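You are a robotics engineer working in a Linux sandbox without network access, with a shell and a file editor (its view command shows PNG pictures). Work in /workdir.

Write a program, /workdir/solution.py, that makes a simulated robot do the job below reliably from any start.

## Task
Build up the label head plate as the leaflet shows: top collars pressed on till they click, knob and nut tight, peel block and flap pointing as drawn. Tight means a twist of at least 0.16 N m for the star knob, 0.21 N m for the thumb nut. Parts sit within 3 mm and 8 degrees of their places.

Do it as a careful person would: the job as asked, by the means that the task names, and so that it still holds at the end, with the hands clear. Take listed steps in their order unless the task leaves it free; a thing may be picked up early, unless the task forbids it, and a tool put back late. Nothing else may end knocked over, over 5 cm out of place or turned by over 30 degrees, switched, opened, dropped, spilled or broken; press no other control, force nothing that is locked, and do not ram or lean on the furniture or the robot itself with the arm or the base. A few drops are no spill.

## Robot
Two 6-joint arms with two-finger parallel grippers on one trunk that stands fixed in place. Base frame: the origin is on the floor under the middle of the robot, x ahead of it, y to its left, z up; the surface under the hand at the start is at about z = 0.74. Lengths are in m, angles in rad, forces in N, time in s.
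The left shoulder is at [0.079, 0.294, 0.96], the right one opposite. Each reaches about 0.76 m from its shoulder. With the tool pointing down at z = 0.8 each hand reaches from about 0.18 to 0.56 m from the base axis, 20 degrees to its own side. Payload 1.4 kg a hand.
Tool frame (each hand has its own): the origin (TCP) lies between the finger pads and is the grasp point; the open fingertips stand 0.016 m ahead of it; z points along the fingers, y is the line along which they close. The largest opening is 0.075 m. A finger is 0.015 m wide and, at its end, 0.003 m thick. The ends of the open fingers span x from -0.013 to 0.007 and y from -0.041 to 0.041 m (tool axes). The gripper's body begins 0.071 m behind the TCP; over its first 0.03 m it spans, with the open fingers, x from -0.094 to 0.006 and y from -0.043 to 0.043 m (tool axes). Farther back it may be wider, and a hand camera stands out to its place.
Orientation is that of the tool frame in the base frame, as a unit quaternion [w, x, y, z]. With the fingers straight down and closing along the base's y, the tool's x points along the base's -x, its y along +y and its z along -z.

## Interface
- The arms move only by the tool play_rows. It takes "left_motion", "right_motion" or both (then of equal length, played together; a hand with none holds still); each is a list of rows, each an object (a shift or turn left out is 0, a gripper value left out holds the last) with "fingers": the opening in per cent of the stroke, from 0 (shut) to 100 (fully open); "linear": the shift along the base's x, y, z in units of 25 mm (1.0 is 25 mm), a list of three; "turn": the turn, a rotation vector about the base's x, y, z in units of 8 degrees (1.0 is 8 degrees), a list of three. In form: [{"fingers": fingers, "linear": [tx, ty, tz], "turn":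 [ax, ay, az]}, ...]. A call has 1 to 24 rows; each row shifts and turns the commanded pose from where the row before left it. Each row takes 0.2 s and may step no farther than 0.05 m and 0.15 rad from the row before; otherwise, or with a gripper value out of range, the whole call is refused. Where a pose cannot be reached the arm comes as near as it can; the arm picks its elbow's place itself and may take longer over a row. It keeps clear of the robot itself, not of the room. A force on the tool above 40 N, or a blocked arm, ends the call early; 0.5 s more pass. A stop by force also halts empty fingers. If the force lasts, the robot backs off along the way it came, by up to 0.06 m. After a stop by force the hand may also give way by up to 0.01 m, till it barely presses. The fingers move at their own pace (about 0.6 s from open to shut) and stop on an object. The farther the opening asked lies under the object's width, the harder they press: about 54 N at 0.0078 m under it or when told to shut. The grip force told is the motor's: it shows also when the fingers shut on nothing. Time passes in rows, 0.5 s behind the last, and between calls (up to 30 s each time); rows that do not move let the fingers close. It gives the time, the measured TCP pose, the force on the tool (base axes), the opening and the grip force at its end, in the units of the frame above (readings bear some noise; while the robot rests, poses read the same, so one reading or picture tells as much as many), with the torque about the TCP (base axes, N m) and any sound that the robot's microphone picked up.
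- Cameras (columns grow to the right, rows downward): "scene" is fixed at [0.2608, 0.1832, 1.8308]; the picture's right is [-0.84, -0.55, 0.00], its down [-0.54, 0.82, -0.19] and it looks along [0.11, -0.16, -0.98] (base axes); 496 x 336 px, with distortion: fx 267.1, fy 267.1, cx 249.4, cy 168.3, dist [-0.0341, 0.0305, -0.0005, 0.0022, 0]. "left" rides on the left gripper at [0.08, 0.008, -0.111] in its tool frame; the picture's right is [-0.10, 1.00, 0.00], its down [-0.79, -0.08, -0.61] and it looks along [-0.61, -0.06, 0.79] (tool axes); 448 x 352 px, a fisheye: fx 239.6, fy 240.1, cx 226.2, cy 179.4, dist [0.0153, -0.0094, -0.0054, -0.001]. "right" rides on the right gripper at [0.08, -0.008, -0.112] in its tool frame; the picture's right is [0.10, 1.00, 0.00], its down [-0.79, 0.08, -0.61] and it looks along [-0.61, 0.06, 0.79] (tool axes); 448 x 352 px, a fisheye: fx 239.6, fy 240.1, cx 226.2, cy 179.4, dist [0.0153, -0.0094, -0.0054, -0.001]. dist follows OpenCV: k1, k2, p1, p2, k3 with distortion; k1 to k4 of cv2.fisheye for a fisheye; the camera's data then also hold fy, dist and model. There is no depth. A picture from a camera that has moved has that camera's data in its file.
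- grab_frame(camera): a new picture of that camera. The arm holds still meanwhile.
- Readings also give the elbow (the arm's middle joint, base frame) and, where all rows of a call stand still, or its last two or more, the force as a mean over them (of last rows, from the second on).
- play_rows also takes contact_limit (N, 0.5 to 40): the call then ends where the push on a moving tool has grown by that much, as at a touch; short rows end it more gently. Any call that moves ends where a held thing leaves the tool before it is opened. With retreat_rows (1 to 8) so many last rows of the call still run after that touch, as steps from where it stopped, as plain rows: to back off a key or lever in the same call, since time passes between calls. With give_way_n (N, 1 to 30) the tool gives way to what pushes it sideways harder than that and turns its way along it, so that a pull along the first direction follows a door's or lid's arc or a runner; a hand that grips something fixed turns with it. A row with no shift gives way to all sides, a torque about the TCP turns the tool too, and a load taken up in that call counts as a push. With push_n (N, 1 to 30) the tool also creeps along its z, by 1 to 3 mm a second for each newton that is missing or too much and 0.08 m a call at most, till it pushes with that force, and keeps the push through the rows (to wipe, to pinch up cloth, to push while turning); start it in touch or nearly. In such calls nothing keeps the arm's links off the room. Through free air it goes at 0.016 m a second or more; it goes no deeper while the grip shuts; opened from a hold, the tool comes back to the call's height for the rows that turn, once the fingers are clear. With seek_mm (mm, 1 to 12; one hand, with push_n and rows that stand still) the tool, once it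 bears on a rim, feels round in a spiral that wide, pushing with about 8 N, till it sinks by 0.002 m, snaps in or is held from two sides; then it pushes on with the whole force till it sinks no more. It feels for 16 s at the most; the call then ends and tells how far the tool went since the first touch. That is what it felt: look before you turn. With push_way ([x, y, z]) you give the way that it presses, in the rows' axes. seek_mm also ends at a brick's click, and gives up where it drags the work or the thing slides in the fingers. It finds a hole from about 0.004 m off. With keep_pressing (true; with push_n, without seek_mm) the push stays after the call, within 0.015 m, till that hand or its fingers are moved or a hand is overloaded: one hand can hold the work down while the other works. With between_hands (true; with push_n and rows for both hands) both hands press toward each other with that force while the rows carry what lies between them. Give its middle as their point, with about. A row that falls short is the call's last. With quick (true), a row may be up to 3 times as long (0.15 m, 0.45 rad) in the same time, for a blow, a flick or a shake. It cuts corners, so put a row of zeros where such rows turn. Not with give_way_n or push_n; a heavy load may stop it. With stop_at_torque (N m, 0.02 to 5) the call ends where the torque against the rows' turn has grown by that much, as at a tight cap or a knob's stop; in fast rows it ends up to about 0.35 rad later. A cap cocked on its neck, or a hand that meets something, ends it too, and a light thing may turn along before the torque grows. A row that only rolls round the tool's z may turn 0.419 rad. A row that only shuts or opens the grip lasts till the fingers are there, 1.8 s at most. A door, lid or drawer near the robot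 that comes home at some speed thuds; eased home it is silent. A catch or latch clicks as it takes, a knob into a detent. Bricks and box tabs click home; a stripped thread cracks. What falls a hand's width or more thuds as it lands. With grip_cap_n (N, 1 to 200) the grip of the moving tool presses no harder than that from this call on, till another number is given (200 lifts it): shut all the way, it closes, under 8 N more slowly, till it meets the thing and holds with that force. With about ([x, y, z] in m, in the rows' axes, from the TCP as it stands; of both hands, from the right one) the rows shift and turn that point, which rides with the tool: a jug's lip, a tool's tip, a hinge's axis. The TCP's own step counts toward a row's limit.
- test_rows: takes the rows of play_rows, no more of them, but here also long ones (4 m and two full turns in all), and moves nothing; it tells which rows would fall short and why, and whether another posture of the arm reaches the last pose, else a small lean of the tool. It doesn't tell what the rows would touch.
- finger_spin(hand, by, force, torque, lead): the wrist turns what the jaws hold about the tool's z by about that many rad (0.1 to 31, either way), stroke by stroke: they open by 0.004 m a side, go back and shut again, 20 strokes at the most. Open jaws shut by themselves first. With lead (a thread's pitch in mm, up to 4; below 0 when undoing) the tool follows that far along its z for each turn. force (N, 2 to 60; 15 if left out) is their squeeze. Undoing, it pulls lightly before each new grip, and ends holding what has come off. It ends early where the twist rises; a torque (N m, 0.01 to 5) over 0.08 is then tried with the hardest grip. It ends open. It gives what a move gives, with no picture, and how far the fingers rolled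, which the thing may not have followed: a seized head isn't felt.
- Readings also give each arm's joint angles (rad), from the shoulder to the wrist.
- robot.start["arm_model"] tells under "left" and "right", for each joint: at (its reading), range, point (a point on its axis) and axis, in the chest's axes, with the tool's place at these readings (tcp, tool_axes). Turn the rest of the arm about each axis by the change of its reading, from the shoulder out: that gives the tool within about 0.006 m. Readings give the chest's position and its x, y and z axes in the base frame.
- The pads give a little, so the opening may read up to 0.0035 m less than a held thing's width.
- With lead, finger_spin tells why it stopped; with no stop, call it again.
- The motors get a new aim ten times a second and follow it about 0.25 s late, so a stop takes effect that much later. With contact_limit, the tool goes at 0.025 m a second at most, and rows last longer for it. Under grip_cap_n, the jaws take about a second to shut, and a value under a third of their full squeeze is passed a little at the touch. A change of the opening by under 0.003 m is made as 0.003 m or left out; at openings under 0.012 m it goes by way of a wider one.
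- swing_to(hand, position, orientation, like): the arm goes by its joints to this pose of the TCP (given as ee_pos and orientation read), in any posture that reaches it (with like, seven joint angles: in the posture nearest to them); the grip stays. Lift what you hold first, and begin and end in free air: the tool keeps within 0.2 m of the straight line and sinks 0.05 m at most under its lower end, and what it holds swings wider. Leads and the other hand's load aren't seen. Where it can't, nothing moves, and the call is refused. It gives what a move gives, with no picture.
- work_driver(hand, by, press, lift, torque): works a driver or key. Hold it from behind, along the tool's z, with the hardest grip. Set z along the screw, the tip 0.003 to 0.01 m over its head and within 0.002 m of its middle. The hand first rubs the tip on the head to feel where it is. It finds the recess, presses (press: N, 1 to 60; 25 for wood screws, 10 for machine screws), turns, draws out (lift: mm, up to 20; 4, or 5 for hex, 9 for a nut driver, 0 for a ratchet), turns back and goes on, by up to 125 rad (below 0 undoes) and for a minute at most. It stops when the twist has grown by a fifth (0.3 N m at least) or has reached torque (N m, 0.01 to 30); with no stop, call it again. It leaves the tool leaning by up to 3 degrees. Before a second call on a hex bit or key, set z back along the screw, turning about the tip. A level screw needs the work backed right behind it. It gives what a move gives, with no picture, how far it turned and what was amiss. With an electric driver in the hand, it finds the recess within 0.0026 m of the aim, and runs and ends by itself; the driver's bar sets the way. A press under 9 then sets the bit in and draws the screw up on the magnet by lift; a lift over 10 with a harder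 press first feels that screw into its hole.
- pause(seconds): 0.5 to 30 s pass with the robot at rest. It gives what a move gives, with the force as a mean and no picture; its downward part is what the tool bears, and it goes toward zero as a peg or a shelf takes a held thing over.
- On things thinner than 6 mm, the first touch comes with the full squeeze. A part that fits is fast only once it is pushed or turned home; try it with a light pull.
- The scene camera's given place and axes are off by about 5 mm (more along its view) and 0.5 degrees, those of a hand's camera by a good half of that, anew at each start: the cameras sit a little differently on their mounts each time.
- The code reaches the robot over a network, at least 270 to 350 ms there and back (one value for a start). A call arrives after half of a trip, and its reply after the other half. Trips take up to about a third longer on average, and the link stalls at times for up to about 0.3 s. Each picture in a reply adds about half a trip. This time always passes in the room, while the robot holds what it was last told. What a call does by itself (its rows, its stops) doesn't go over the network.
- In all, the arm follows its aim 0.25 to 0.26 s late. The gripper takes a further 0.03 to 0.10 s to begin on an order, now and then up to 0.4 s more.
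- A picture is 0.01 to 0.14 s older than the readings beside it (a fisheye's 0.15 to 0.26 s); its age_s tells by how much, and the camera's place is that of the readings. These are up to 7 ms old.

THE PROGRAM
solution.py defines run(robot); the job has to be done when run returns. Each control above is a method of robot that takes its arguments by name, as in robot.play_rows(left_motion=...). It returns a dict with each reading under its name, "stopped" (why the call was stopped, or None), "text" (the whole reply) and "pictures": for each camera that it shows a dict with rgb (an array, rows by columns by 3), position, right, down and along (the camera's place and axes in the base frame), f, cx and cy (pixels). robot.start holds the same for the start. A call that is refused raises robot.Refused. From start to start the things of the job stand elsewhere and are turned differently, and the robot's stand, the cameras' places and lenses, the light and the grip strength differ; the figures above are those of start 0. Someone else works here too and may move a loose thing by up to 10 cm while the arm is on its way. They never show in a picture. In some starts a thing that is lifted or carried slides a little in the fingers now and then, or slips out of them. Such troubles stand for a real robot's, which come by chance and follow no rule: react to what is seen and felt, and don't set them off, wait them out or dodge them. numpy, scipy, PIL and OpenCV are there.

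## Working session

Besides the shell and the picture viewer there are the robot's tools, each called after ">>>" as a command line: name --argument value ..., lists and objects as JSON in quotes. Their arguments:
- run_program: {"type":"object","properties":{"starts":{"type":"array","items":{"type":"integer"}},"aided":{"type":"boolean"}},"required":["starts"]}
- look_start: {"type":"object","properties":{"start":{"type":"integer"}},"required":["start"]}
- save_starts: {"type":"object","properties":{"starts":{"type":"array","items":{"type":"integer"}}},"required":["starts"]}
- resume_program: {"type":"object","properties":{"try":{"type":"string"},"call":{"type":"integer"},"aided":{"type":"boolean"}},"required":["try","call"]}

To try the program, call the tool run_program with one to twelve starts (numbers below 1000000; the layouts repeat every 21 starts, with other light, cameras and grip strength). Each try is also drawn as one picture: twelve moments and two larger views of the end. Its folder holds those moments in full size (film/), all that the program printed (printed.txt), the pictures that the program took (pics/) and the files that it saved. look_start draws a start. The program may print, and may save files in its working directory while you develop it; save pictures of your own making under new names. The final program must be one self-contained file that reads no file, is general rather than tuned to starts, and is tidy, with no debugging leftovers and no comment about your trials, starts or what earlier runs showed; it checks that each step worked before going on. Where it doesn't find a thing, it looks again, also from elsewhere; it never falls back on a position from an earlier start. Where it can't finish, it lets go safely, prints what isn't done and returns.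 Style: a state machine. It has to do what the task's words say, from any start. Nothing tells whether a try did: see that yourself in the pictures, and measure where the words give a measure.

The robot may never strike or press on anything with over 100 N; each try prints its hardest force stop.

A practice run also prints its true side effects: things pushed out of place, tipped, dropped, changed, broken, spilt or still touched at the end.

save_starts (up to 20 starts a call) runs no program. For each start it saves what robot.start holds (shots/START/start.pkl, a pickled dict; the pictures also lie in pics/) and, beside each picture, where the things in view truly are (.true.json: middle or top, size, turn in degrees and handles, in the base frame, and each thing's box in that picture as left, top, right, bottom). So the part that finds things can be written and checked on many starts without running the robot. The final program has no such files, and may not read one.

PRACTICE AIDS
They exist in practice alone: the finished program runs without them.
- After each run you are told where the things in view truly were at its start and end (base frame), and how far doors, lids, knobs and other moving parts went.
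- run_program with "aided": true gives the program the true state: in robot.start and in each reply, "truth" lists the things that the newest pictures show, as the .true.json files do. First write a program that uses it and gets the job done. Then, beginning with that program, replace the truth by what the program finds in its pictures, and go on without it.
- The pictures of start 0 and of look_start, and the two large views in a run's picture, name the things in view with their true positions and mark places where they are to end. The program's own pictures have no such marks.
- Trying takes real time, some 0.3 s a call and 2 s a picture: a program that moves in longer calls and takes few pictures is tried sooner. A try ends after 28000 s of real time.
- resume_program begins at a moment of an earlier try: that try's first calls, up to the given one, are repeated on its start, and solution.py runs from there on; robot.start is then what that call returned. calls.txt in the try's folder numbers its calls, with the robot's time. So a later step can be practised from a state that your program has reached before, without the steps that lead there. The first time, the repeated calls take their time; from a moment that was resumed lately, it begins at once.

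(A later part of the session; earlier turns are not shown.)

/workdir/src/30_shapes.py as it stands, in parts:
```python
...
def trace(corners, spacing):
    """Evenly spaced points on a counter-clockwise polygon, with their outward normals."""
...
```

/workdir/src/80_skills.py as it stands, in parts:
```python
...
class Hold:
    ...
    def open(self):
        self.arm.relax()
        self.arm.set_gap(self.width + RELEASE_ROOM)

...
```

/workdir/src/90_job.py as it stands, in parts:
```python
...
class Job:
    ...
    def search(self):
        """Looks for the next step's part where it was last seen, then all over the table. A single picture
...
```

```bash
cd /workdir; cat src/90_job.py; cat dev/e_all.py; cat build.sh; ls dev
```

```text
# ----------------------------------------------------------------------------------------------
# The job as a state machine: each state has a method of its name that returns the next state
# ----------------------------------------------------------------------------------------------

State = enum.Enum("State", "FIND_PLATE CALIBRATE SURVEY ARRANGE CHOOSE SEARCH PICK LIFT CARRY SET_DOWN INSERT SEAT "
                           "PRESS ENGAGE REGRIP TURN TIGHTEN RELEASE VERIFY LOST GIVE_UP FINISH")

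VISITS_PER_STEP = {State.SEARCH: 10, State.SET_DOWN: 8, State.INSERT: 20, State.SEAT: 20, State.ENGAGE: 8, State.PRESS: 5,
                   State.REGRIP: 45, State.TURN: 45, State.TIGHTEN: 30, State.CHOOSE: 24, State.PICK: 20, State.CARRY: 16}
SEARCH_TURNS = [-25, 0, 25]
ATTEMPTS_PER_HOLD = 4
MOST_PULLS = 7
SWEEP = [(30, 0.48), (55, 0.5), (45, 0.3), (0, 0.27), (5, 0.48), (-25, 0.48), (-45, 0.33)]
PLATE_VIEWS = [(0.32, 0, 0), (0.27, 55, 0), (0.27, -55, 0), (0.25, 0, 20), (0.26, 0, -10)]


class Job:
    def __init__(self, robot):
        self.robot = robot
        self.bench = Bench(robot)
        self.steps = list(LEAFLET)
        self.visits = collections.Counter()
        self.surveyed = self.plate_trusted = False
        self.pulls = 0
        self.arranged_at = None
        self.last_seen = None
        self.grasp = self.hold = None
        self.shunned = []
        self.thread_height = 0.0

    @property
    def step(self):
        return self.steps[0]

    def run(self, state=State.FIND_PLATE):
        while state is not State.FINISH:
            self.visits[state] += 1
            if state is not State.GIVE_UP and self.visits[state] > VISITS_PER_STEP.get(state, 12):
                state = State.GIVE_UP
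            try:
                state = getattr(self, state.name.lower())()
            except self.robot.Refused as refusal:
                print("refused:", refusal)
                state = State.FINISH if state is State.GIVE_UP else State.GIVE_UP
        self.finish()

    def sweep(self):
        """Pictures of the table from place to place, with the points that they aim at."""
        for arm in self.bench.arms:
            for angle, radius in SWEEP:
                point = arm.base + radius * direction(arm.inward * angle * DEG) + UP * TABLE
                view = self.bench.look_at(arm, point)
                if view:
                    yield view, point

    def find_plate(self):
        bench, plate = self.bench, self.bench.plate
        arms = sorted(bench.arms, key=lambda arm: arm.radius(plate.pose.p)) if plate.found else []
        views = itertools.chain((bench.look_at(arm, plate.pose.p) for arm in ([self.hold.arm] if self.hold else arms)),
                                (view for view, _ in self.sweep()))
        if not any(view and view.seen[plate] for view in views):
            return State.FIND_PLATE if self.visits[State.FIND_PLATE] < 2 else State.GIVE_UP
        if self.hold:
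            self.plate_trusted = True
            return State.CARRY
        return State.ARRANGE if self.surveyed else State.CALIBRATE

    def calibrate(self):
        """Looks at the plate from many sides, which tells how each arm's readings are off."""
        bench = self.bench
        for arm in sorted(bench.arms, key=lambda arm: arm.parked):
            views = [bench.look_at(arm, bench.plate.pose.p, distance, roll * DEG, tilt * DEG)
                     for distance, roll, tilt in PLATE_VIEWS]
            for view in views:
                if view and view.seen[bench.plate]:
                    bench.map.add(view)
        return State.CHOOSE if self.surveyed else State.SURVEY

    def survey(self):
        for view, point in self.sweep():
            self.bench.take_stock(view, point, 0.2)
        self.surveyed = True
        return State.ARRANGE

    def arrange(self):
        """Slides the plate to where the hands reach all of its posts."""
        pull = self.pulls < MOST_PULLS and best_pull(self.bench, self.steps, self.pulls >= MOST_PULLS - 2)
        if pull:
            self.pulls += 1
            drag_plate(self.bench, *pull)
            return State.FIND_PLATE
        moved, self.pulls, self.arranged_at = self.pulls, 0, self.bench.plate.pose
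        return State.CALIBRATE if moved else State.CHOOSE

    def choose(self):
        """Picks the part and the grasp for the next step; failing that, one for moving the part nearer."""
        bench, parts = self.bench, self.bench.loose(self.step.shape)
        if np.abs(bench.plate.pose.apply(PLATE.corners) - self.arranged_at.apply(PLATE.corners)).max() > 25 * MM:
            return State.ARRANGE
        options = [(200 + cost, grasp) for part in parts for cost, grasp in grasps(bench, part, part.pose)[:1]]
        options += [best_grasp(bench, part, part.pose, self.step, self.shunned) for part in parts if part.pose.lean < TIPPED]
        options = [(cost + 300 * (bench.stands(grasp.part) and not bench.on_plate(grasp.origin.p)), grasp)
                   for cost, grasp in options if grasp]
        self.grasp = min(options, key=lambda option: option[0], default=(0, None))[1]
        return State.PICK if self.grasp else State.SEARCH

    def search(self):
        """Looks for the next step's part where it was last seen, then all over the table. A single picture
        does not tell which way up a part lies, so at first it only counts where that makes no difference."""
        bench, shape, searches = self.bench, self.step.shape, self.visits[State.SEARCH]
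        turn = SEARCH_TURNS[searches % len(SEARCH_TURNS)]
        for part in bench.loose(shape):
            part.found = bool(grasps(bench, part, part.pose))
        known = len(bench.loose(shape))
        if self.last_seen is not None and bench.recover(shape, self.last_seen, turn):
            return State.CHOOSE
        for view, point in self.sweep():
            for _, pose in bench.strays([view], shape, point, 0.2)[:1]:
                bench.recover(shape, at_height(pose.p[None], TABLE)[0], turn)
            if len(bench.loose(shape)) <= known and (shape.reversible or searches > 1):
                bench.take_stock(view, point, 0.2)
            if len(bench.loose(shape)) > known:
                break
        return State.CHOOSE

    def pick(self):
        bench, grasp, arm, expected = self.bench, self.grasp, self.grasp.arm, self.grasp.origin
        self.last_seen = expected.apply(grasp.grip.point) * [1, 1, 0] + UP * TABLE
        bench.use(arm)
        arm.travel(grasp.tool.raised(APPROACH), grasp.opening)
        if bench.stands(grasp.part):
            bench.take_stock(bench.observe(arm), self.last_seen, 0.13)
            found = [part for part in bench.loose(self.step.shape) if np.linalg.norm(part.pose.p - expected.p) < 12 * MM
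                     and (not part.shape.oblong or abs(wrap(part.pose.yaw - expected.yaw)) < 15 * DEG)]
            if not found:
                return State.CHOOSE
            grasp.part = found[0]
        else:
            bench.observe(arm, grasp.part)
        hold = Hold(bench, grasp, self.step)
        if self.approach() and hold.close():
            self.hold = hold
            return State.SEAT if hold.adopt_post() else State.LIFT
        self.shunned.append(grasp.heading)
        grasp.part.found = False
        arm.set_gap(grasp.opening)
        arm.slide(arm.pose.raised(APPROACH), 0.015)
        return State.SEARCH

    def approach(self):
        """Lowers the open fingers round the part, as long as it shows where it should be."""
        grasp, arm = self.grasp, self.grasp.arm
        for above in (22 * MM, 0.0):
            arm.slide(grasp.tool.raised(above), 0.012)
            if self.bench.observe(arm, grasp.part).seen[grasp.part] is False:
                return False
        if np.linalg.norm(arm.pose.p - grasp.tool.p) > 2 * MM:
            arm.slide(grasp.tool)
        return True

    def lift(self):
        hold = self.hold
        hold.arm.slide(hold.arm.pose.raised(APPROACH), 0.015)
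        if not hold.firm:
            return State.LOST
        self.bench.observe(hold.arm, hold.part)
        return State.SET_DOWN if hold.tipped else State.CARRY

    def carry(self):
        hold, arm, step = self.hold, self.hold.arm, self.step
        cost, yaw = best_placing(self.bench, arm, hold.part, hold.part.variable.value, step)
        if yaw is None:
            return State.SET_DOWN
        hold.yaw = yaw
        if step.twist:
            hold.yaw += min(hold.free_turn(1), 50 * DEG)
        arm.travel(hold.tool(hover_height(step)))
        if not hold.firm:
            return State.LOST
        trusted, self.plate_trusted = self.plate_trusted, False
        return State.INSERT if hold.look() or trusted else State.FIND_PLATE

    def set_down(self):
        """Leaves the part on the table, upright or nearer to it, where it can be taken in a better way."""
        hold, arm, part = self.hold, self.hold.arm, self.hold.part
        pose = resting_pose(self.bench, arm, part, self.step, arm.gap, hold.tipped) or self.grasp.origin
        arm.travel(hold.tool_for(pose).raised(APPROACH))
        if not hold.firm:
            return State.LOST
        self.bench.observe(arm, part)
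        arm.slide(hold.tool_for(pose).raised(-3 * MM), 0.008, heed=0.0)
        if not hold.firm:
            return State.LOST
        hold.open()
        part.put(Pose.level([*part.pose.p[:2], pose.p[2]], part.pose.yaw), spread(3, 0.4, 0.1, 3))
        part.found, self.hold, self.last_seen = not hold.tipped, None, at_height(pose.p[None], TABLE)[0]
        back = withdrawn(arm.target)
        arm.follow(line(arm.target, back, 0.006) + [back] + line(back, back.raised(APPROACH), 0.015))
        return State.CHOOSE if part.found else State.SEARCH

    def insert(self):
        """Threads the part onto each post that it meets; each new attempt feels about more widely."""
        hold, step = self.hold, self.step
        attempt = hold.attempts
        if attempt == ATTEMPTS_PER_HOLD:
            return State.SET_DOWN
        hold.attempts += 1
        for top in step.entries:
            if hold.height < top - ENTERED:
                continue
            hold.hover(top)
            if not hold.firm:
                return State.LOST
            hold.wriggle(top + 3 * MM, top - 8 * MM, (1.2 + 0.6 * attempt) * MM,
                         5.0 if step.clicks else min(4.0, 1.5 * attempt))
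            if hold.height > top - ENTERED and step.rest < top - ENTERED:
                hold.touches(top - 0.5 * MM)
                return State.INSERT if hold.firm else State.LOST
        return State.SEAT

    def seat(self):
        """Slides the part down its post."""
        hold, step = self.hold, self.step
        if hold.height > step.rest + 3 * MM:
            hold.arm.slide(hold.tool(step.rest - 4 * MM), 0.004, heed=0.0)
        for push in (4.0, 9.0):
            if hold.height > step.rest + 2.5 * MM:
                hold.wriggle(step.rest, step.rest - 4 * MM, 1.5 * MM, push)
                hold.look()
        if not hold.firm:
            return State.LOST
        if hold.height > step.rest + 4 * MM:
            hold.arm.slide(hold.tool(hover_height(step)), 0.008)
            return State.INSERT if hold.look() else State.FIND_PLATE
        return State.ENGAGE if step.twist else State.PRESS if step.clicks else State.RELEASE

    def press(self):
        hold = self.hold
        if hold.press():
            return State.RELEASE
        if not hold.firm:
            return State.LOST
        if self.visits[State.PRESS] > 1 and hold.resists_pull():
            return State.RELEASE
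        hold.look()
        return State.PRESS

    def engage(self):
        """Starts the thread, and tries it with a light pull before the fingers let go."""
        hold, step = self.hold, self.step
        went = hold.screw(step.rest - 4 * MM, hold.free_turn(-1))
        if hold.resists_pull():
            self.thread_height = step.rest - went / math.tau * THREAD_PITCH
            return State.REGRIP
        if not hold.firm:
            return State.LOST
        hold.arm.slide(hold.tool(hover_height(step)), 0.008)
        return State.CARRY

    def regrip(self):
        """Lets go, turns back, and takes the threaded part from straight above."""
        bench, hold, step = self.bench, self.hold, self.step
        arm, part = hold.arm, hold.part
        hold.open()
        axis = bench.plate.pose @ step.on_plate(self.thread_height, hold.yaw)
        point = axis.apply(hold.grip.point)
        part.put(grip_at(point, arm.azimuth(point)).inverse() @ axis, np.zeros(6), arm)
        hold.yaw += hold.free_turn(1)
        goal, held = hold.tool(self.thread_height), part.variable.value
        part.put(step.on_plate(self.thread_height, hold.yaw), np.zeros(6), bench.plate)
        turn = swing_of(arm, goal) - swing_of(arm, arm.target)
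        start, rest = arm.target, (arm.target.turned(point, turn)).twist_to(goal)
        way = eased(lambda share: start.turned(point, turn * share).nudged(rest * share))
        arm.follow(way + way[-1:] * 3, heed=0.3)
        bench.observe(arm, bench.plate)
        part.put(held, np.zeros(6), arm)
        if np.linalg.norm(hold.tool(self.thread_height).p - arm.pose.p) > 2.5 * MM:
            arm.slide(hold.tool(self.thread_height), heed=0.3)
        arm.set_gap(0.0)
        return State.TURN if hold.firm else State.LOST

    def turn(self):
        hold = self.hold
        room = hold.free_turn(-1)
        went = hold.screw(self.thread_height, room)
        self.thread_height = max(self.step.seat, self.thread_height - went / math.tau * THREAD_PITCH)
        return State.TIGHTEN if went < room - 10 * DEG or abs(hold.arm.moment[2]) > SEATED_TWIST else State.REGRIP

    def tighten(self):
        """Ends the turning once the part is near its seat and takes well over the twist that is asked."""
        twist = self.hold.tighten()
        if twist > self.step.twist + 0.15 and self.thread_height < self.step.seat + 2.5 * MM:
            return State.RELEASE
        return State.TURN if twist < SEATED_TWIST and self.hold.free_turn(-1) > 45 * DEG else State.REGRIP

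    def release(self):
        hold, step = self.hold, self.step
        hold.open()
        hold.part.put(step.on_plate(step.seat, hold.yaw), np.zeros(6), self.bench.plate)
        self.hold = None
        hold.arm.slide(hold.arm.pose.raised(hover_height(step) - step.seat + 15 * MM), 0.015)
        return State.VERIFY

    def verify(self):
        """Looks whether the part sits at its place, if need be from several sides."""
        bench, step, arm, part = self.bench, self.step, self.grasp.arm, self.grasp.part
        place = bench.plate.pose.apply(step.place + UP * step.seat)
        views = itertools.chain([bench.observe(arm, bench.plate)], (bench.look_at(arm, place, 0.22, roll * DEG, 15 * DEG)
                                                      for roll in (45, -45, 0)))
        if any(view and bench.sits(view, part, step) for view in views):
            self.steps.pop(0)
            self.visits.clear()
            self.shunned, self.last_seen = [], None
            return State.CHOOSE if self.steps else State.FINISH
        part.found, part.parent, self.last_seen = False, None, place
        return State.SEARCH

    def lost(self):
        """The part has left the fingers."""
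        arm, part, width = self.hold.arm, self.hold.part, self.hold.width
        self.last_seen = arm.pose.p * [1, 1, 0] + UP * TABLE
        part.found, part.parent, self.hold = False, None, None
        arm.travel(arm.pose.raised(max(0.0, TRAVEL_HEIGHT - arm.pose.p[2])), width + RELEASE_ROOM)
        return State.SEARCH

    def give_up(self):
        """Leaves a held part on its thread, or else on the table."""
        hold = self.hold
        if hold and hold.firm and not (hold.height < self.step.entries[0] - MM and self.visits[State.SEAT]):
            self.set_down()
        elif hold:
            hold.open()
        return State.FINISH

    def finish(self):
        for arm in self.bench.arms:
            arm.park()
        if self.steps:
            print("not done:", ", ".join(step.shape.name for step in self.steps))


def run(robot):
    Job(robot).run()
STOP_AT = 0
#!/bin/sh
# build.sh final | dev | exp FILE | lib
cd /workdir
case $1 in
 final) cat src/*.py > solution.py;;
 dev) cat src/*.py dev/harness.py $2 > solution.py;;
 lib) cat src/*.py > tmp/sol.$$; mv tmp/sol.$$ tmp/sol.py;;
esac
base.py
batch.py
batch2.py
bias.py
cal1.py
cal2.py
cal3.py
calls.py
dropset.py
e_all.py
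e_body.py
e_cal.py
e_drop.py
e_rec.py
e_seek.py
e_survey.py
e_t.py
e_views.py
e_x.py
fing.py
harness.py
lib.py
ov.py
parts1.py
parts2.py
pf.py
posts.py
posts2.py
recset.py
replay.py
shapecal.py
short.py
snapset.py
sum.py
t_bias.py
t_body.py
t_body2.py
t_body3.py
t_ekf.py
t_hand.py
t_parts.py
t_pl.py
t_plan.py
t_plate.py
t_right.py
t_s2.py
t_s3.py
t_s4.py
t_s5.py
t_slide.py
t_slip.py
t_stray.py
tr.sh
ts.sh
ts2.sh
ts3.sh
v2.py
v3.py
v_stray.py
x_common.py
```

```bash
cd /workdir; cat dev/harness.py; python - <<'E'
import glob,re,collections
T=collections.defaultdict(list)
for f in glob.glob('runs/033_start*/trace.txt'):
    for l in open(f):
        m=re.search(r'TRY (\w+) (\w+) ([\d.]+) (\d) (\S+) (\d+)',l)
        if m: T[(m[1],m[2],m[3])].append(int(m[4])); T[(m[1],m[2],'all')].append(int(m[4])); T[(m[1],m[2],f.split('/')[1])].append(int(m[4]))
for k in sorted(T): print(k, sum(T[k]),'/',len(T[k]))
E
```

```text
# ---- dev harness
import pickle, io, time, traceback, zlib, base64
np.set_printoptions(precision=1, suppress=True, linewidth=170)
FITS = []; SNAPS = {}; LINES = []
U = np.array([1e3, 1e3, 1e3, 57.3, 57.3, 57.3])
SHN = {'label head plate': PLATE, 'wipe-down flap': FLAP, **{s.name: s for s in GRIPS}}
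class Rec:
    def __init__(s, robot):
        s.r = robot; s.log = [('start', {}, robot.start)]; s.start = robot.start; s.Refused = robot.Refused; s.truth = robot.start.get('truth'); s.t = 0; s.base = 0
    def __getattr__(s, n):
        f = getattr(s.r, n)
        def g(**k):
            r = f(**k); s.log.append((n, k, r)); s.t = r.get('t', s.t)
            if n == 'grab_frame': s.truth = r.get('truth')
            if r.get('stopped') and 'stop_at_torque' not in k: say('  STOPPED', r['stopped'][:150])
            for key in r:
                if 'out of reach' in key: say('  STOPPED short', str(r[key])[:110])
            if r.get('heard'): say('  heard', r['heard'])
            return r
        return g
    def save(s):
        pickle.dump(s.log, open('log.pkl', 'wb')); pickle.dump(FITS, open('fits.pkl', 'wb')); pickle.dump(SNAPS, open('snaps.pkl', 'wb'))
        open('trace.txt', 'w').write('\n'.join(LINES) + '\n')
REC = None
def say(*a):
    LINES.append('%4d %4.0f ' % (REC.base + len(REC.log) - 1, REC.t) + ' '.join(str(x) for x in a))
def true_pose(t):
    sh = SHN[t['name']]; y = t['yaw'] * DEG; c = np.array(t['centre'], float)
    c[2] = PLATE_TOP if sh is PLATE else c[2] - sh.height / 2
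    return Pose.level(c - direction(y) * {FLAP: .0193, PEEL_BLOCK: .0353}.get(sh, 0), y)
def err(th):
    c = [(true_pose(t), t) for t in (REC.truth or []) if SHN.get(t['name']) is th.shape]
    if not c: return ''
    p, t = min(c, key=lambda x: np.linalg.norm(x[0].p - th.pose.p))
    return 'err%s yaw%.1f lean%.0f/%s' % ((th.pose.p - p.p) * 1e3, wrap(th.pose.yaw - p.yaw, th.shape.period or 1e-9) / DEG, th.pose.lean / DEG, t.get('tilt'))
_fit = Fit.__init__; LASTFIT = {}
def _fit2(self, view, shape, *a, **k):
    _fit(self, view, shape, *a, **k); LASTFIT.setdefault(shape, []).append(self)
Fit.__init__ = _fit2
def keep(f):
    if f.count >= 12 and hasattr(f, 'edges'): FITS.append((REC.base + len(REC.log) - 1, f.shape.name, f.view.project(f.pose.apply(f.points)), f.edges, f.strong, f.quality))
def fs(sh):
    F = LASTFIT.get(sh, [])[:2]
    for f in F[-1:]: keep(f)
    return '/'.join('n%d%s q%.2f s%.1f' % (f.count, '(%d)' % f.expected if f.expected > f.count + 3 else '', f.quality, f.surprise) + (' c%.1f' % f.colour_miss if sh is not PLATE and f.count >= 12 else '') for f in F)
def wrapm(cls, name, after):
    f = getattr(cls, name)
    def g(self, *a, **k):
        r = f(self, *a, **k); after(self, r, *a, **k); return r
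    setattr(cls, name, g)
def _obs(b, v, arm, *things):
    say('  see', arm.side[0], ' | '.join('%s %s %s %s' % (t.shape.name[:5], str(s)[0], fs(t.shape), err(t)) for t, s in v.seen.items())); LASTFIT.clear()
wrapm(Bench, 'observe', _obs); FUSED = [0]
wrapm(Fit, 'fuse_into', lambda f, r, th: FUSED.__setitem__(0, th.variable.value.p[2]))
def _stock(b, r, v, c, rad):
    say('  stock', ' '.join(p.shape.name[:2] + p.shape.name[-2:] for p in b.loose()))
    if REC.truth:
        for p in b.loose():
            c = [np.linalg.norm((true_pose(t).p - p.pose.p)[:2]) for t in REC.truth if SHN.get(t['name']) is p.shape]
            if c and .03 < min(c) and np.linalg.norm((p.pose.p - v.camera.p)[:2]) < .2: say('    odd', p.shape.name, p.pose.p * 1e3, err(p))
    LASTFIT.clear()
wrapm(Bench, 'take_stock', _stock)
def _sits(b, r, v, part, step):
    f = LASTFIT[part.shape][-1]; LASTFIT[part.shape] = [f]
    say('  sits', r, fs(part.shape), 'share %.2f' % f.share, 'z%.1f' % (FUSED[0] * 1e3 - step.seat * 1e3), err(part)); LASTFIT.clear()
wrapm(Bench, 'sits', _sits)
def _strays(b, r, views, shape, c, rad, *a):
    LASTFIT.clear(); say('  strays', len(views), ' '.join('%.2f%s l%.0f' % (q, p.apply(shape.middle) * 1e3, p.lean / DEG) for q, p in r[:2]))
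wrapm(Bench, 'strays', _strays)
def rel(h):
    q = h.bench.plate.pose.inverse() @ h.part.pose
    return 'at%s lean%.1f yaw%.1f gap%.1f' % ((q.p - h.step.place) * 1e3, q.lean / DEG, wrap(q.yaw - h.yaw) / DEG, h.arm.gap * 1e3)
def frc(h):
    r = [x[2] for x in REC.log if x[0] != 'grab_frame'][-1]; return 'F%s M%.2f' % (np.array(r[h.arm.side + '_ft_force']), h.arm.moment[2])
for n in 'hover wriggle press screw resists_pull tighten touches'.split():
    wrapm(Hold, n, lambda h, r, *a, n=n, **k: say(' ', n, '' if r is None else round(float(r), 2), rel(h), frc(h)))
wrapm(Hold, 'close', lambda h, r: say('  close', r, 'gap%.1f' % (h.arm.gap * 1e3), h.part.variable.value.apply(h.grip.point) * 1e3 if r else ''))
_drag = drag_plate
def drag_plate(b, arm, h, sh):
    p = b.plate.pose; _drag(b, arm, h, sh); say('  drag', arm.side, h * 1e3, sh * 1e3, p.p * 1e3, round(p.yaw / DEG), '->', b.plate.pose.p * 1e3, round(b.plate.pose.yaw / DEG))
SHARED = [PLATE, *GRIPS, *GRIPS.values(), *LEAFLET, *State]
class Pk(pickle.Pickler):
    def persistent_id(s, o):
        if o is REC: return 'robot'
        if type(o).__name__ in ('Shape', 'Grip', 'Step', 'State'): return next((i for i, x in enumerate(SHARED) if x is o), None)
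    def reducer_override(s, o):
        if isinstance(o, type) and globals().get(o.__name__) is o: return eval, ('__import__("builtins")._G["%s"]' % o.__name__,)
        if type(o).__name__ == 'TableMap': return type(o), (), {'bare': o.bare}
        return NotImplemented
class Un(pickle.Unpickler):
    def persistent_load(s, i): return REC if i == 'robot' else SHARED[i]
import builtins; builtins._G = globals()
def snap(job, state):
    f = io.BytesIO(); Pk(f).dump((job, state)); return zlib.compress(f.getvalue())
def unsnap(b): return Un(io.BytesIO(zlib.decompress(b))).load()
DEPTH = [0]
def wrap_state(st):
    name = st.name.lower(); f = getattr(Job, name)
    def g(job):
        if st.name not in ('TURN', 'REGRIP') or job.visits[st] % 4 == 1:
            try: SNAPS[(REC.base + len(REC.log) - 1, st.name)] = snap(job, st)
            except Exception as e: say('snap failed', repr(e))
        x = ''
        if st is State.PICK: x = '%s tilt%.0f swing%.0f %s' % (job.grasp.arm.side, job.grasp.tilt / DEG, swing_of(job.grasp.arm, job.grasp.tool) / DEG, job.grasp.part.pose.p * 1e3)
        say(st.name, job.step.shape.name if job.steps else '', job.visits[st], x); t = time.process_time()
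        if st.name in ('GIVE_UP',) or (st.name == 'LOST' and not globals().get('ORDER')): print(LINES[-1])
        r = f(job)
        if time.process_time() - t > 8: say('  cpu %.0f' % (time.process_time() - t))
        if job.steps and len(job.steps) <= STOP_AT: return State.FINISH
        return r
    setattr(Job, name, g)
for st in State: wrap_state(st)
STOP_AT = 0; RESUME = None
def main(r):
    if RESUME:
        r.base, b = RESUME; job, st = unsnap(base64.b64decode(b)); job.visits[st] -= 1; job.run(st)
    else: Job(r).run()
def run(robot):
    global REC
    REC = Rec(robot); t = time.time()
    try: main(REC)
    except Exception: say(traceback.format_exc()); print('CRASH', LINES[-1][-200:])
    finally: REC.save(); print('calls', len(REC.log), 'pics', sum(x[0] == 'grab_frame' for x in REC.log), 't', REC.t, 'real %.0f' % (time.time() - t))
('flap', 'builtin', '0') 7 / 8
('flap', 'builtin', '033_start12') 5 / 6
('flap', 'builtin', '033_start14') 3 / 6
('flap', 'builtin', '033_start3') 5 / 6
('flap', 'builtin', '033_start6') 5 / 6
('flap', 'builtin', '1.5') 6 / 8
('flap', 'builtin', '3') 5 / 8
('flap', 'builtin', 'all') 18 / 24
('flap', 'fast', '0') 6 / 8
('flap', 'fast', '033_start12') 4 / 6
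('flap', 'fast', '033_start14') 2 / 6
('flap', 'fast', '033_start3') 5 / 6
('flap', 'fast', '033_start6') 3 / 6
('flap', 'fast', '1.5') 6 / 8
('flap', 'fast', '3') 2 / 8
('flap', 'fast', 'all') 14 / 24
('flap', 'peck', '0') 5 / 8
('flap', 'peck', '033_start12') 1 / 6
('flap', 'peck', '033_start14') 2 / 6
('flap', 'peck', '033_start3') 2 / 6
('flap', 'peck', '033_start6') 4 / 6
('flap', 'peck', '1.5') 2 / 8
('flap', 'peck', '3') 2 / 8
('flap', 'peck', 'all') 9 / 24
('flap', 'slow', '0') 8 / 8
('flap', 'slow', '033_start12') 6 / 6
('flap', 'slow', '033_start14') 3 / 6
('flap', 'slow', '033_start3') 5 / 6
('flap', 'slow', '033_start6') 5 / 6
('flap', 'slow', '1.5') 6 / 8
('flap', 'slow', '3') 5 / 8
('flap', 'slow', 'all') 19 / 24
('flap', 'wriggle', '0') 7 / 8
('flap', 'wriggle', '033_start12') 5 / 6
('flap', 'wriggle', '033_start14') 3 / 6
('flap', 'wriggle', '033_start3') 5 / 6
('flap', 'wriggle', '033_start6') 4 / 6
('flap', 'wriggle', '1.5') 6 / 8
('flap', 'wriggle', '3') 4 / 8
('flap', 'wriggle', 'all') 17 / 24
('peel', 'builtin', '0') 9 / 12
('peel', 'builtin', '033_start12') 6 / 9
('peel', 'builtin', '033_start14') 1 / 9
('peel', 'builtin', '033_start3') 7 / 9
('peel', 'builtin', '033_start6') 3 / 9
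('peel', 'builtin', '1.5') 5 / 12
('peel', 'builtin', '3') 3 / 12
('peel', 'builtin', 'all') 17 / 36
('peel', 'fast', '0') 6 / 12
('peel', 'fast', '033_start12') 6 / 9
('peel', 'fast', '033_start14') 3 / 9
('peel', 'fast', '033_start3') 3 / 9
('peel', 'fast', '033_start6') 3 / 9
('peel', 'fast', '1.5') 5 / 12
('peel', 'fast', '3') 4 / 12
('peel', 'fast', 'all') 15 / 36
('peel', 'peck', '0') 8 / 12
('peel', 'peck', '033_start12') 7 / 9
('peel', 'peck', '033_start14') 3 / 9
('peel', 'peck', '033_start3') 4 / 9
('peel', 'peck', '033_start6') 6 / 9
('peel', 'peck', '1.5') 7 / 12
('peel', 'peck', '3') 5 / 12
('peel', 'peck', 'all') 20 / 36
('peel', 'slow', '0') 7 / 12
('peel', 'slow', '033_start12') 6 / 9
('peel', 'slow', '033_start14') 0 / 9
('peel', 'slow', '033_start3') 6 / 9
('peel', 'slow', '033_start6') 5 / 9
('peel', 'slow', '1.5') 8 / 12
('peel', 'slow', '3') 2 / 12
('peel', 'slow', 'all') 17 / 36
('peel', 'wriggle', '0') 4 / 12
('peel', 'wriggle', '033_start12') 4 / 9
('peel', 'wriggle', '033_start14') 1 / 9
('peel', 'wriggle', '033_start3') 7 / 9
('peel', 'wriggle', '033_start6') 8 / 9
('peel', 'wriggle', '1.5') 9 / 12
('peel', 'wriggle', '3') 7 / 12
('peel', 'wriggle', 'all') 20 / 36
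```

```bash
cd /workdir; cat dev/tr.sh; sh dev/tr.sh 33_14 200 330 "xxx" 170 | head -90
```

```text
# tr.sh RUN_START from to
awk -v a=$2 -v b=$3 '$1>=a&&$1<=b' runs/$(printf %03d ${1%_*})_start${1#*_}/trace.txt | sed 's/  */ /g' | grep -v "${4:-XXXX}" | cut -c1-${5:-170}
 201 404 see r plate T n119(137) q1.00 s1.5 err[-10.3 0.2 -0. ] yaw0.8 lean0/0
 207 422 see l plate T n136(151) q1.00 s1.2 err[-10.3 0.1 -0. ] yaw0.7 lean0/0
 209 428 see l plate T n156(170) q1.00 s1.5 err[-10.1 -0. -0. ] yaw0.7 lean0/0
 213 437 see l plate T n124(140) q1.00 s2.5 err[-10. 0.4 0. ] yaw0.8 lean0/0
 216 442 see l plate T n100(131) q1.00 s1.1 err[-10.1 0.3 0. ] yaw0.7 lean0/0
 219 446 see l plate T n116(134) q1.00 s1.2 err[-10.1 0.3 0. ] yaw0.8 lean0/0
 219 446 CHOOSE peel block 1 
 219 446 PICK peel block 1 right tilt0 swing83 [ 479.1 -460.5 744. ]
 225 467 see r plate T n78(91) q0.99 s1.8 err[-10.5 0.1 0. ] yaw0.7 lean0/0
 225 467 stock flar flar flar guer guer guer clar clar clar drer stob peck thut flap
 228 473 see r plate T n75(89) q0.92 s1.1 err[-10.6 0. 0.1] yaw0.6 lean0/0 | peel T n157 q0.56 s0.8 c0.6/n157 q0.61 s0.4 c0.6 err[-5. 2.6 -0. ] yaw1.6 lean0/0
 231 476 see r plate T n45(67) q0.93 s1.0 err[-10.6 -0.1 0.1] yaw0.6 lean0/0 | peel T n191 q0.71 s3.1 c1.1/n191 q0.70 s0.6 c1.1 err[-4.9 2.5 0.1] yaw1.4 lean0/0
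 232 479 close True gap23.8 [-0.1 -0. 9.5]
 232 479 LIFT peel block 1 
 235 482 see r plate T n74(91) q0.99 s1.8 err[-10.7 -0.1 0.1] yaw0.6 lean0/0 | peel T n121 q0.76 s3.2 c0.8/n121 q0.77 s2.7 c0.7 err[-7. 3.3 0.7] yaw2.1 lean2/2
 235 482 CARRY peel block 1 
 239 490 see r plate T n81(96) q1.00 s1.1 err[-10.5 -0.1 0.1] yaw0.6 lean0/0 | peel T n123 q0.69 s1.1 c1.1/n123 q0.70 s0.7 c1.1 err[-11.2 0.7 0.9] yaw1.7 lean1/1
 242 494 see r plate T n71(75) q0.99 s0.7 err[-10.4 -0. 0.1] yaw0.6 lean0/0
 245 505 wriggle at[-0.3 -0.9 32.5] lean0.4 yaw-0.1 gap23.8 F[0.1 0.4 5. ] M-0.05
 245 505 TRY peel wriggle 0 0 -0.4 7
 250 511 see r plate T n70 q0.97 s1.3 err[-10.4 0. 0.1] yaw0.6 lean0/0
 254 528 TRY peel fast 0 0 -0.4 14
 259 534 see r plate T n72 q1.00 s0.8 err[-10.3 0. 0.1] yaw0.6 lean0/0
 263 551 TRY peel slow 0 0 -0.2 14
 268 557 see r plate T n70(74) q0.99 s0.7 err[-10.4 0. 0.1] yaw0.6 lean0/0
 272 575 TRY peel peck 0 1 -7.5 14
 276 580 see r plate T n69(74) q0.99 s0.7 err[-10.3 0. 0.1] yaw0.6 lean0/0
 279 603 TRY peel builtin 0 0 -0.9 20
 283 608 see r plate T n69 q0.99 s1.4 err[-10.4 0. 0.1] yaw0.6 lean0/0
 286 618 wriggle at[-0.1 -1.7 32.1] lean0.8 yaw-0.6 gap23.8 F[-2.5 0. 9.4] M-0.05
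 286 618 TRY peel wriggle 1.5 0 -0.8 7
 291 624 see r plate T n64 q1.00 s1.1 err[-10.3 0. 0.1] yaw0.6 lean0/0
 295 642 TRY peel fast 1.5 1 -8.1 14
 299 647 see r plate T n69(73) q0.99 s1.0 err[-10.3 0. 0.1] yaw0.6 lean0/0
 303 664 TRY peel slow 1.5 0 -0.7 14
 308 670 see r plate T n69(74) q1.00 s0.3 err[-10.3 0. 0.1] yaw0.6 lean0/0
 312 688 TRY peel peck 1.5 0 -0.6 14
 317 694 see r plate T n71 q0.99 s0.7 err[-10.3 0. 0.1] yaw0.6 lean0/0
 320 720 TRY peel builtin 1.5 1 -33.8 23
 324 726 see r plate T n67 q0.97 s0.7 err[-10.3 0. 0.1] yaw0.6 lean0/0
 327 736 wriggle at[-0.5 -1.4 22.6] lean0.5 yaw0.2 gap23.8 F[-1.4 2.8 -1.3] M-0.03
 327 736 TRY peel wriggle 3 1 -10.6 7
```

```bash
cd /workdir; cat dev/t_bias.py dev/lib.py dev/snapset.py dev/t_slip.py; ls runs
```

```text
exec(open('dev/lib.py').read())
R=collections.defaultdict(list)
for pat in sys.argv[1:]:
  for d in sorted(glob.glob('runs/%03d_start*'%int(pat))):
    L=pickle.load(open(d+'/log.pkl','rb')); REC=Rec(Fake(L[0][2])); S=pickle.load(open(d+'/snaps.pkl','rb')); K=list(S)
    for a,key in zip(K,K[1:]):
        if a[1]!='SEAT' or key[1] not in('RELEASE','PRESS','ENGAGE'): continue
        job=unsnap(S[key])[0]; h=job.hold; pl=job.bench.plate.pose
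        e=h.part.pose.apply(h.grip.point*[1,1,0])-(pl@h.step.on_plate(h.step.rest,h.yaw)).apply(h.grip.point*[1,1,0])
        y=h.arm.pose.R[:,1]*[1,1,0]; x=np.cross(y,-UP); az=direction(h.arm.azimuth(h.part.pose.p)); s=-h.arm.inward
        R[h.part.shape.name].append([e@x*1e3,e@y*1e3,e[2]*1e3,e@az*1e3,e@np.cross(UP,az)*1e3,s,h.attempts,angle_between(h.arm.pose.R[:,2],-UP)/DEG])
np.set_printoptions(precision=1)
for k,v in R.items():
    v=np.array(v); print('%-15s n%d'%(k,len(v)),'tool xyz mean',v[:,:3].mean(0),'sd',v[:,:3].std(0),'| radial,tang',v[:,3:5].mean(0),v[:,3:5].std(0),'att',v[:,6].mean().round(2))
v=np.vstack([np.array(v) for v in R.values()])
for s in(-1,1): w=v[v[:,5]==s]; print(s,len(w),w[:,:5].mean(0),w[:,:5].std(0))
import sys, os, pickle, glob, time, subprocess
sys.path[:0]=['/workdir']
import tools_m as M
exec(subprocess.check_output('cat /workdir/src/*.py'+('' if os.environ.get('BARE') else ' /workdir/dev/harness.py'),shell=True).decode())
np.set_printoptions(precision=2, suppress=True, linewidth=170)
class Fake:
    Refused=type('Refused',(Exception,),{})
    def __init__(s,start): s.start=start
SH={'label head plate':PLATE,'wipe-down flap':FLAP,**{s.name:s for s in GRIPS}}
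def tpose(t):
    sh=SH[t['name']]; y=t['yaw']*DEG; c=np.array(t['centre'],float); c[2]=PLATE_TOP if sh is PLATE else t['foot_top_z'][0]
    c-=direction(y)*{FLAP:.0193,PEEL_BLOCK:.0353}.get(sh,0)
    return Pose.level(c,y)
def setview(arm,rep):
    pic=rep['pictures'][arm.side]; arm._take_reading(camera_pose(pic)@arm.nominal_mount.inverse()); return View(arm,pic)
def overlay(rgb,items,z=3,box=None):
    im=M.up(M.gam(rgb,0.7),z).copy()
    for px,ed,st in items:
        for p,e,s in zip(px,ed,st):
            cv2.circle(im,tuple(((p+.5)*z*16-8).astype(int)),24,(255,0,0),-1,shift=4)
            if s: cv2.circle(im,tuple(((e+.5)*z*16-8).astype(int)),18,(0,255,0),-1,shift=4)
    if box is not None: x,y,w=[int(v*z) for v in box]; im=np.pad(im,((w,w),(w,w),(0,0)))[y:y+2*w,x:x+2*w]
    return im
def fitpx(f): return f.view.project(f.pose.apply(f.points)),f.edges,f.strong
def snaps(run): return pickle.load(open(M.rundir(run)+'/snaps.pkl','rb'))
def jobat(run,state=None,call=None,k=0):
    global REC
    REC=Rec(Fake(M.load(0))); S=snaps(run)
    key=[x for x in S if state in (None,x[1]) and call in (None,x[0])][k]
    return unsnap(S[key])[0]
def mapim(b,extra=()):
    m=b.map; im=np.zeros(TableMap.CELLS+(3,),np.uint8); im[m.bare]=(0,90,0)
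    im=cv2.resize(np.ascontiguousarray(im[::-1,::-1][:,30:310]),None,fx=2,fy=2,interpolation=cv2.INTER_NEAREST)
    px=lambda P:np.int32(np.c_[(.7-P[:,1])*400,(.85-P[:,0])*400])
    for pose,col in [(b.plate.pose,(255,0,0)),*extra]:
        cv2.polylines(im,[px(pose.apply(PLATE.prisms[0].top))],True,col,1)
        for p in px(pose.apply(at_height(np.array(POSTS)*MM,0))): cv2.circle(im,tuple(p),2,col,-1)
    for p in b.loose(): cv2.circle(im,tuple(px(p.pose.p[None])[0]),3,(255,255,255),-1)
    return im
def snapset(pats, states=None):
    """jobs whose last call was a picture, with that view"""
    global REC
    for pat in pats:
      for d in sorted(glob.glob('runs/%03d_start*'%pat)):
        L=pickle.load(open(d+'/log.pkl','rb')); REC=Rec(Fake(L[0][2])); seen=set()
        for key,blob in pickle.load(open(d+'/snaps.pkl','rb')).items():
            c=key[0]
            if c in seen or L[c][0]!='grab_frame' or L[c][1]['camera']=='scene' or (states and key[1] not in states): continue
            seen.add(c); job=unsnap(blob)[0]; arm=next(a for a in job.bench.arms if a.side==L[c][1]['camera'])
            if not arm.calibrated: continue
            yield d[6:].replace('_start','_'),c,key[1],job,View(arm,L[c][2]['pictures'][arm.side]),L[c][2].get('truth')
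exec(open('dev/lib.py').read()); exec(open('dev/snapset.py').read())
import collections; R=collections.defaultdict(list); rng=np.random.default_rng(0)
for run,c,st,job,v,truth in snapset([27],('CARRY','INSERT')):
    if not job.hold or job.visits[State[st]]>1: continue
    blob=snap(job,State.CARRY)
    for kind,(sh,ro) in dict(none=(0,0),slide3=(3,0),slide7=(7,0),rot=(3,12)).items():
        job=unsnap(blob)[0]; b=job.bench; p=job.hold.part; arm=job.hold.arm; v.arm=arm; true=p.variable.value
        a=rng.normal(0,.5); tw=np.r_[-np.sin(a)*sh*MM,0,-np.cos(a)*sh*MM,0,ro*DEG*rng.choice([-1,1]),0]
        g=true.apply(job.hold.grip.point); p.variable.value=Pose(rotation(tw[3:])@true.R,g+rotation(tw[3:])@(true.p-g)+tw[:3])
        q=fit_thing(v,p,b.others(p)).quality; r=b.follow_part(v,p); LASTFIT.clear(); e=true.inverse()@p.variable.value
        R[p.shape.name,kind].append((q,np.linalg.norm(e.p[:2])*1e3,abs(e.p[2])*1e3,e.lean/DEG))
for k,v in sorted(R.items()): v=np.array(v); print('%-15s %-7s q %.2f..%.2f'%(*k,v[:,0].min(),v[:,0].max()),'median',np.median(v[:,1:],0).round(1),'max',v[:,1:].max(0).round(1))
002_start1
003_start3
004_start3
005_start3
006_start3
007_start2
008_start2
008_start6
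009_start2
010_start2
011_start0
012_start0
013_start0
014_start0
015_start0
016_start0
017_start12
018_start12
019_start12
020_start12
021_start12
022_start33
022_start54
023_start105
023_start106
023_start107
023_start108
023_start109
023_start110
023_start111
023_start112
023_start113
023_start114
023_start115
023_start116
024_start3
025_start0
025_start3
025_start4
025_start7
026_start0
026_start1
026_start3
026_start4
026_start7
026_start8
027_start0
027_start1
027_start4
027_start8
028_start10
028_start11
028_start13
028_start2
028_start5
028_start9
029_start10
029_start2
029_start5
029_start9
030_start1
030_start11
030_start6
030_start7
031_start14
031_start15
031_start16
031_start17
031_start18
031_start19
032_start0
033_start12
033_start14
033_start3
033_start6
```

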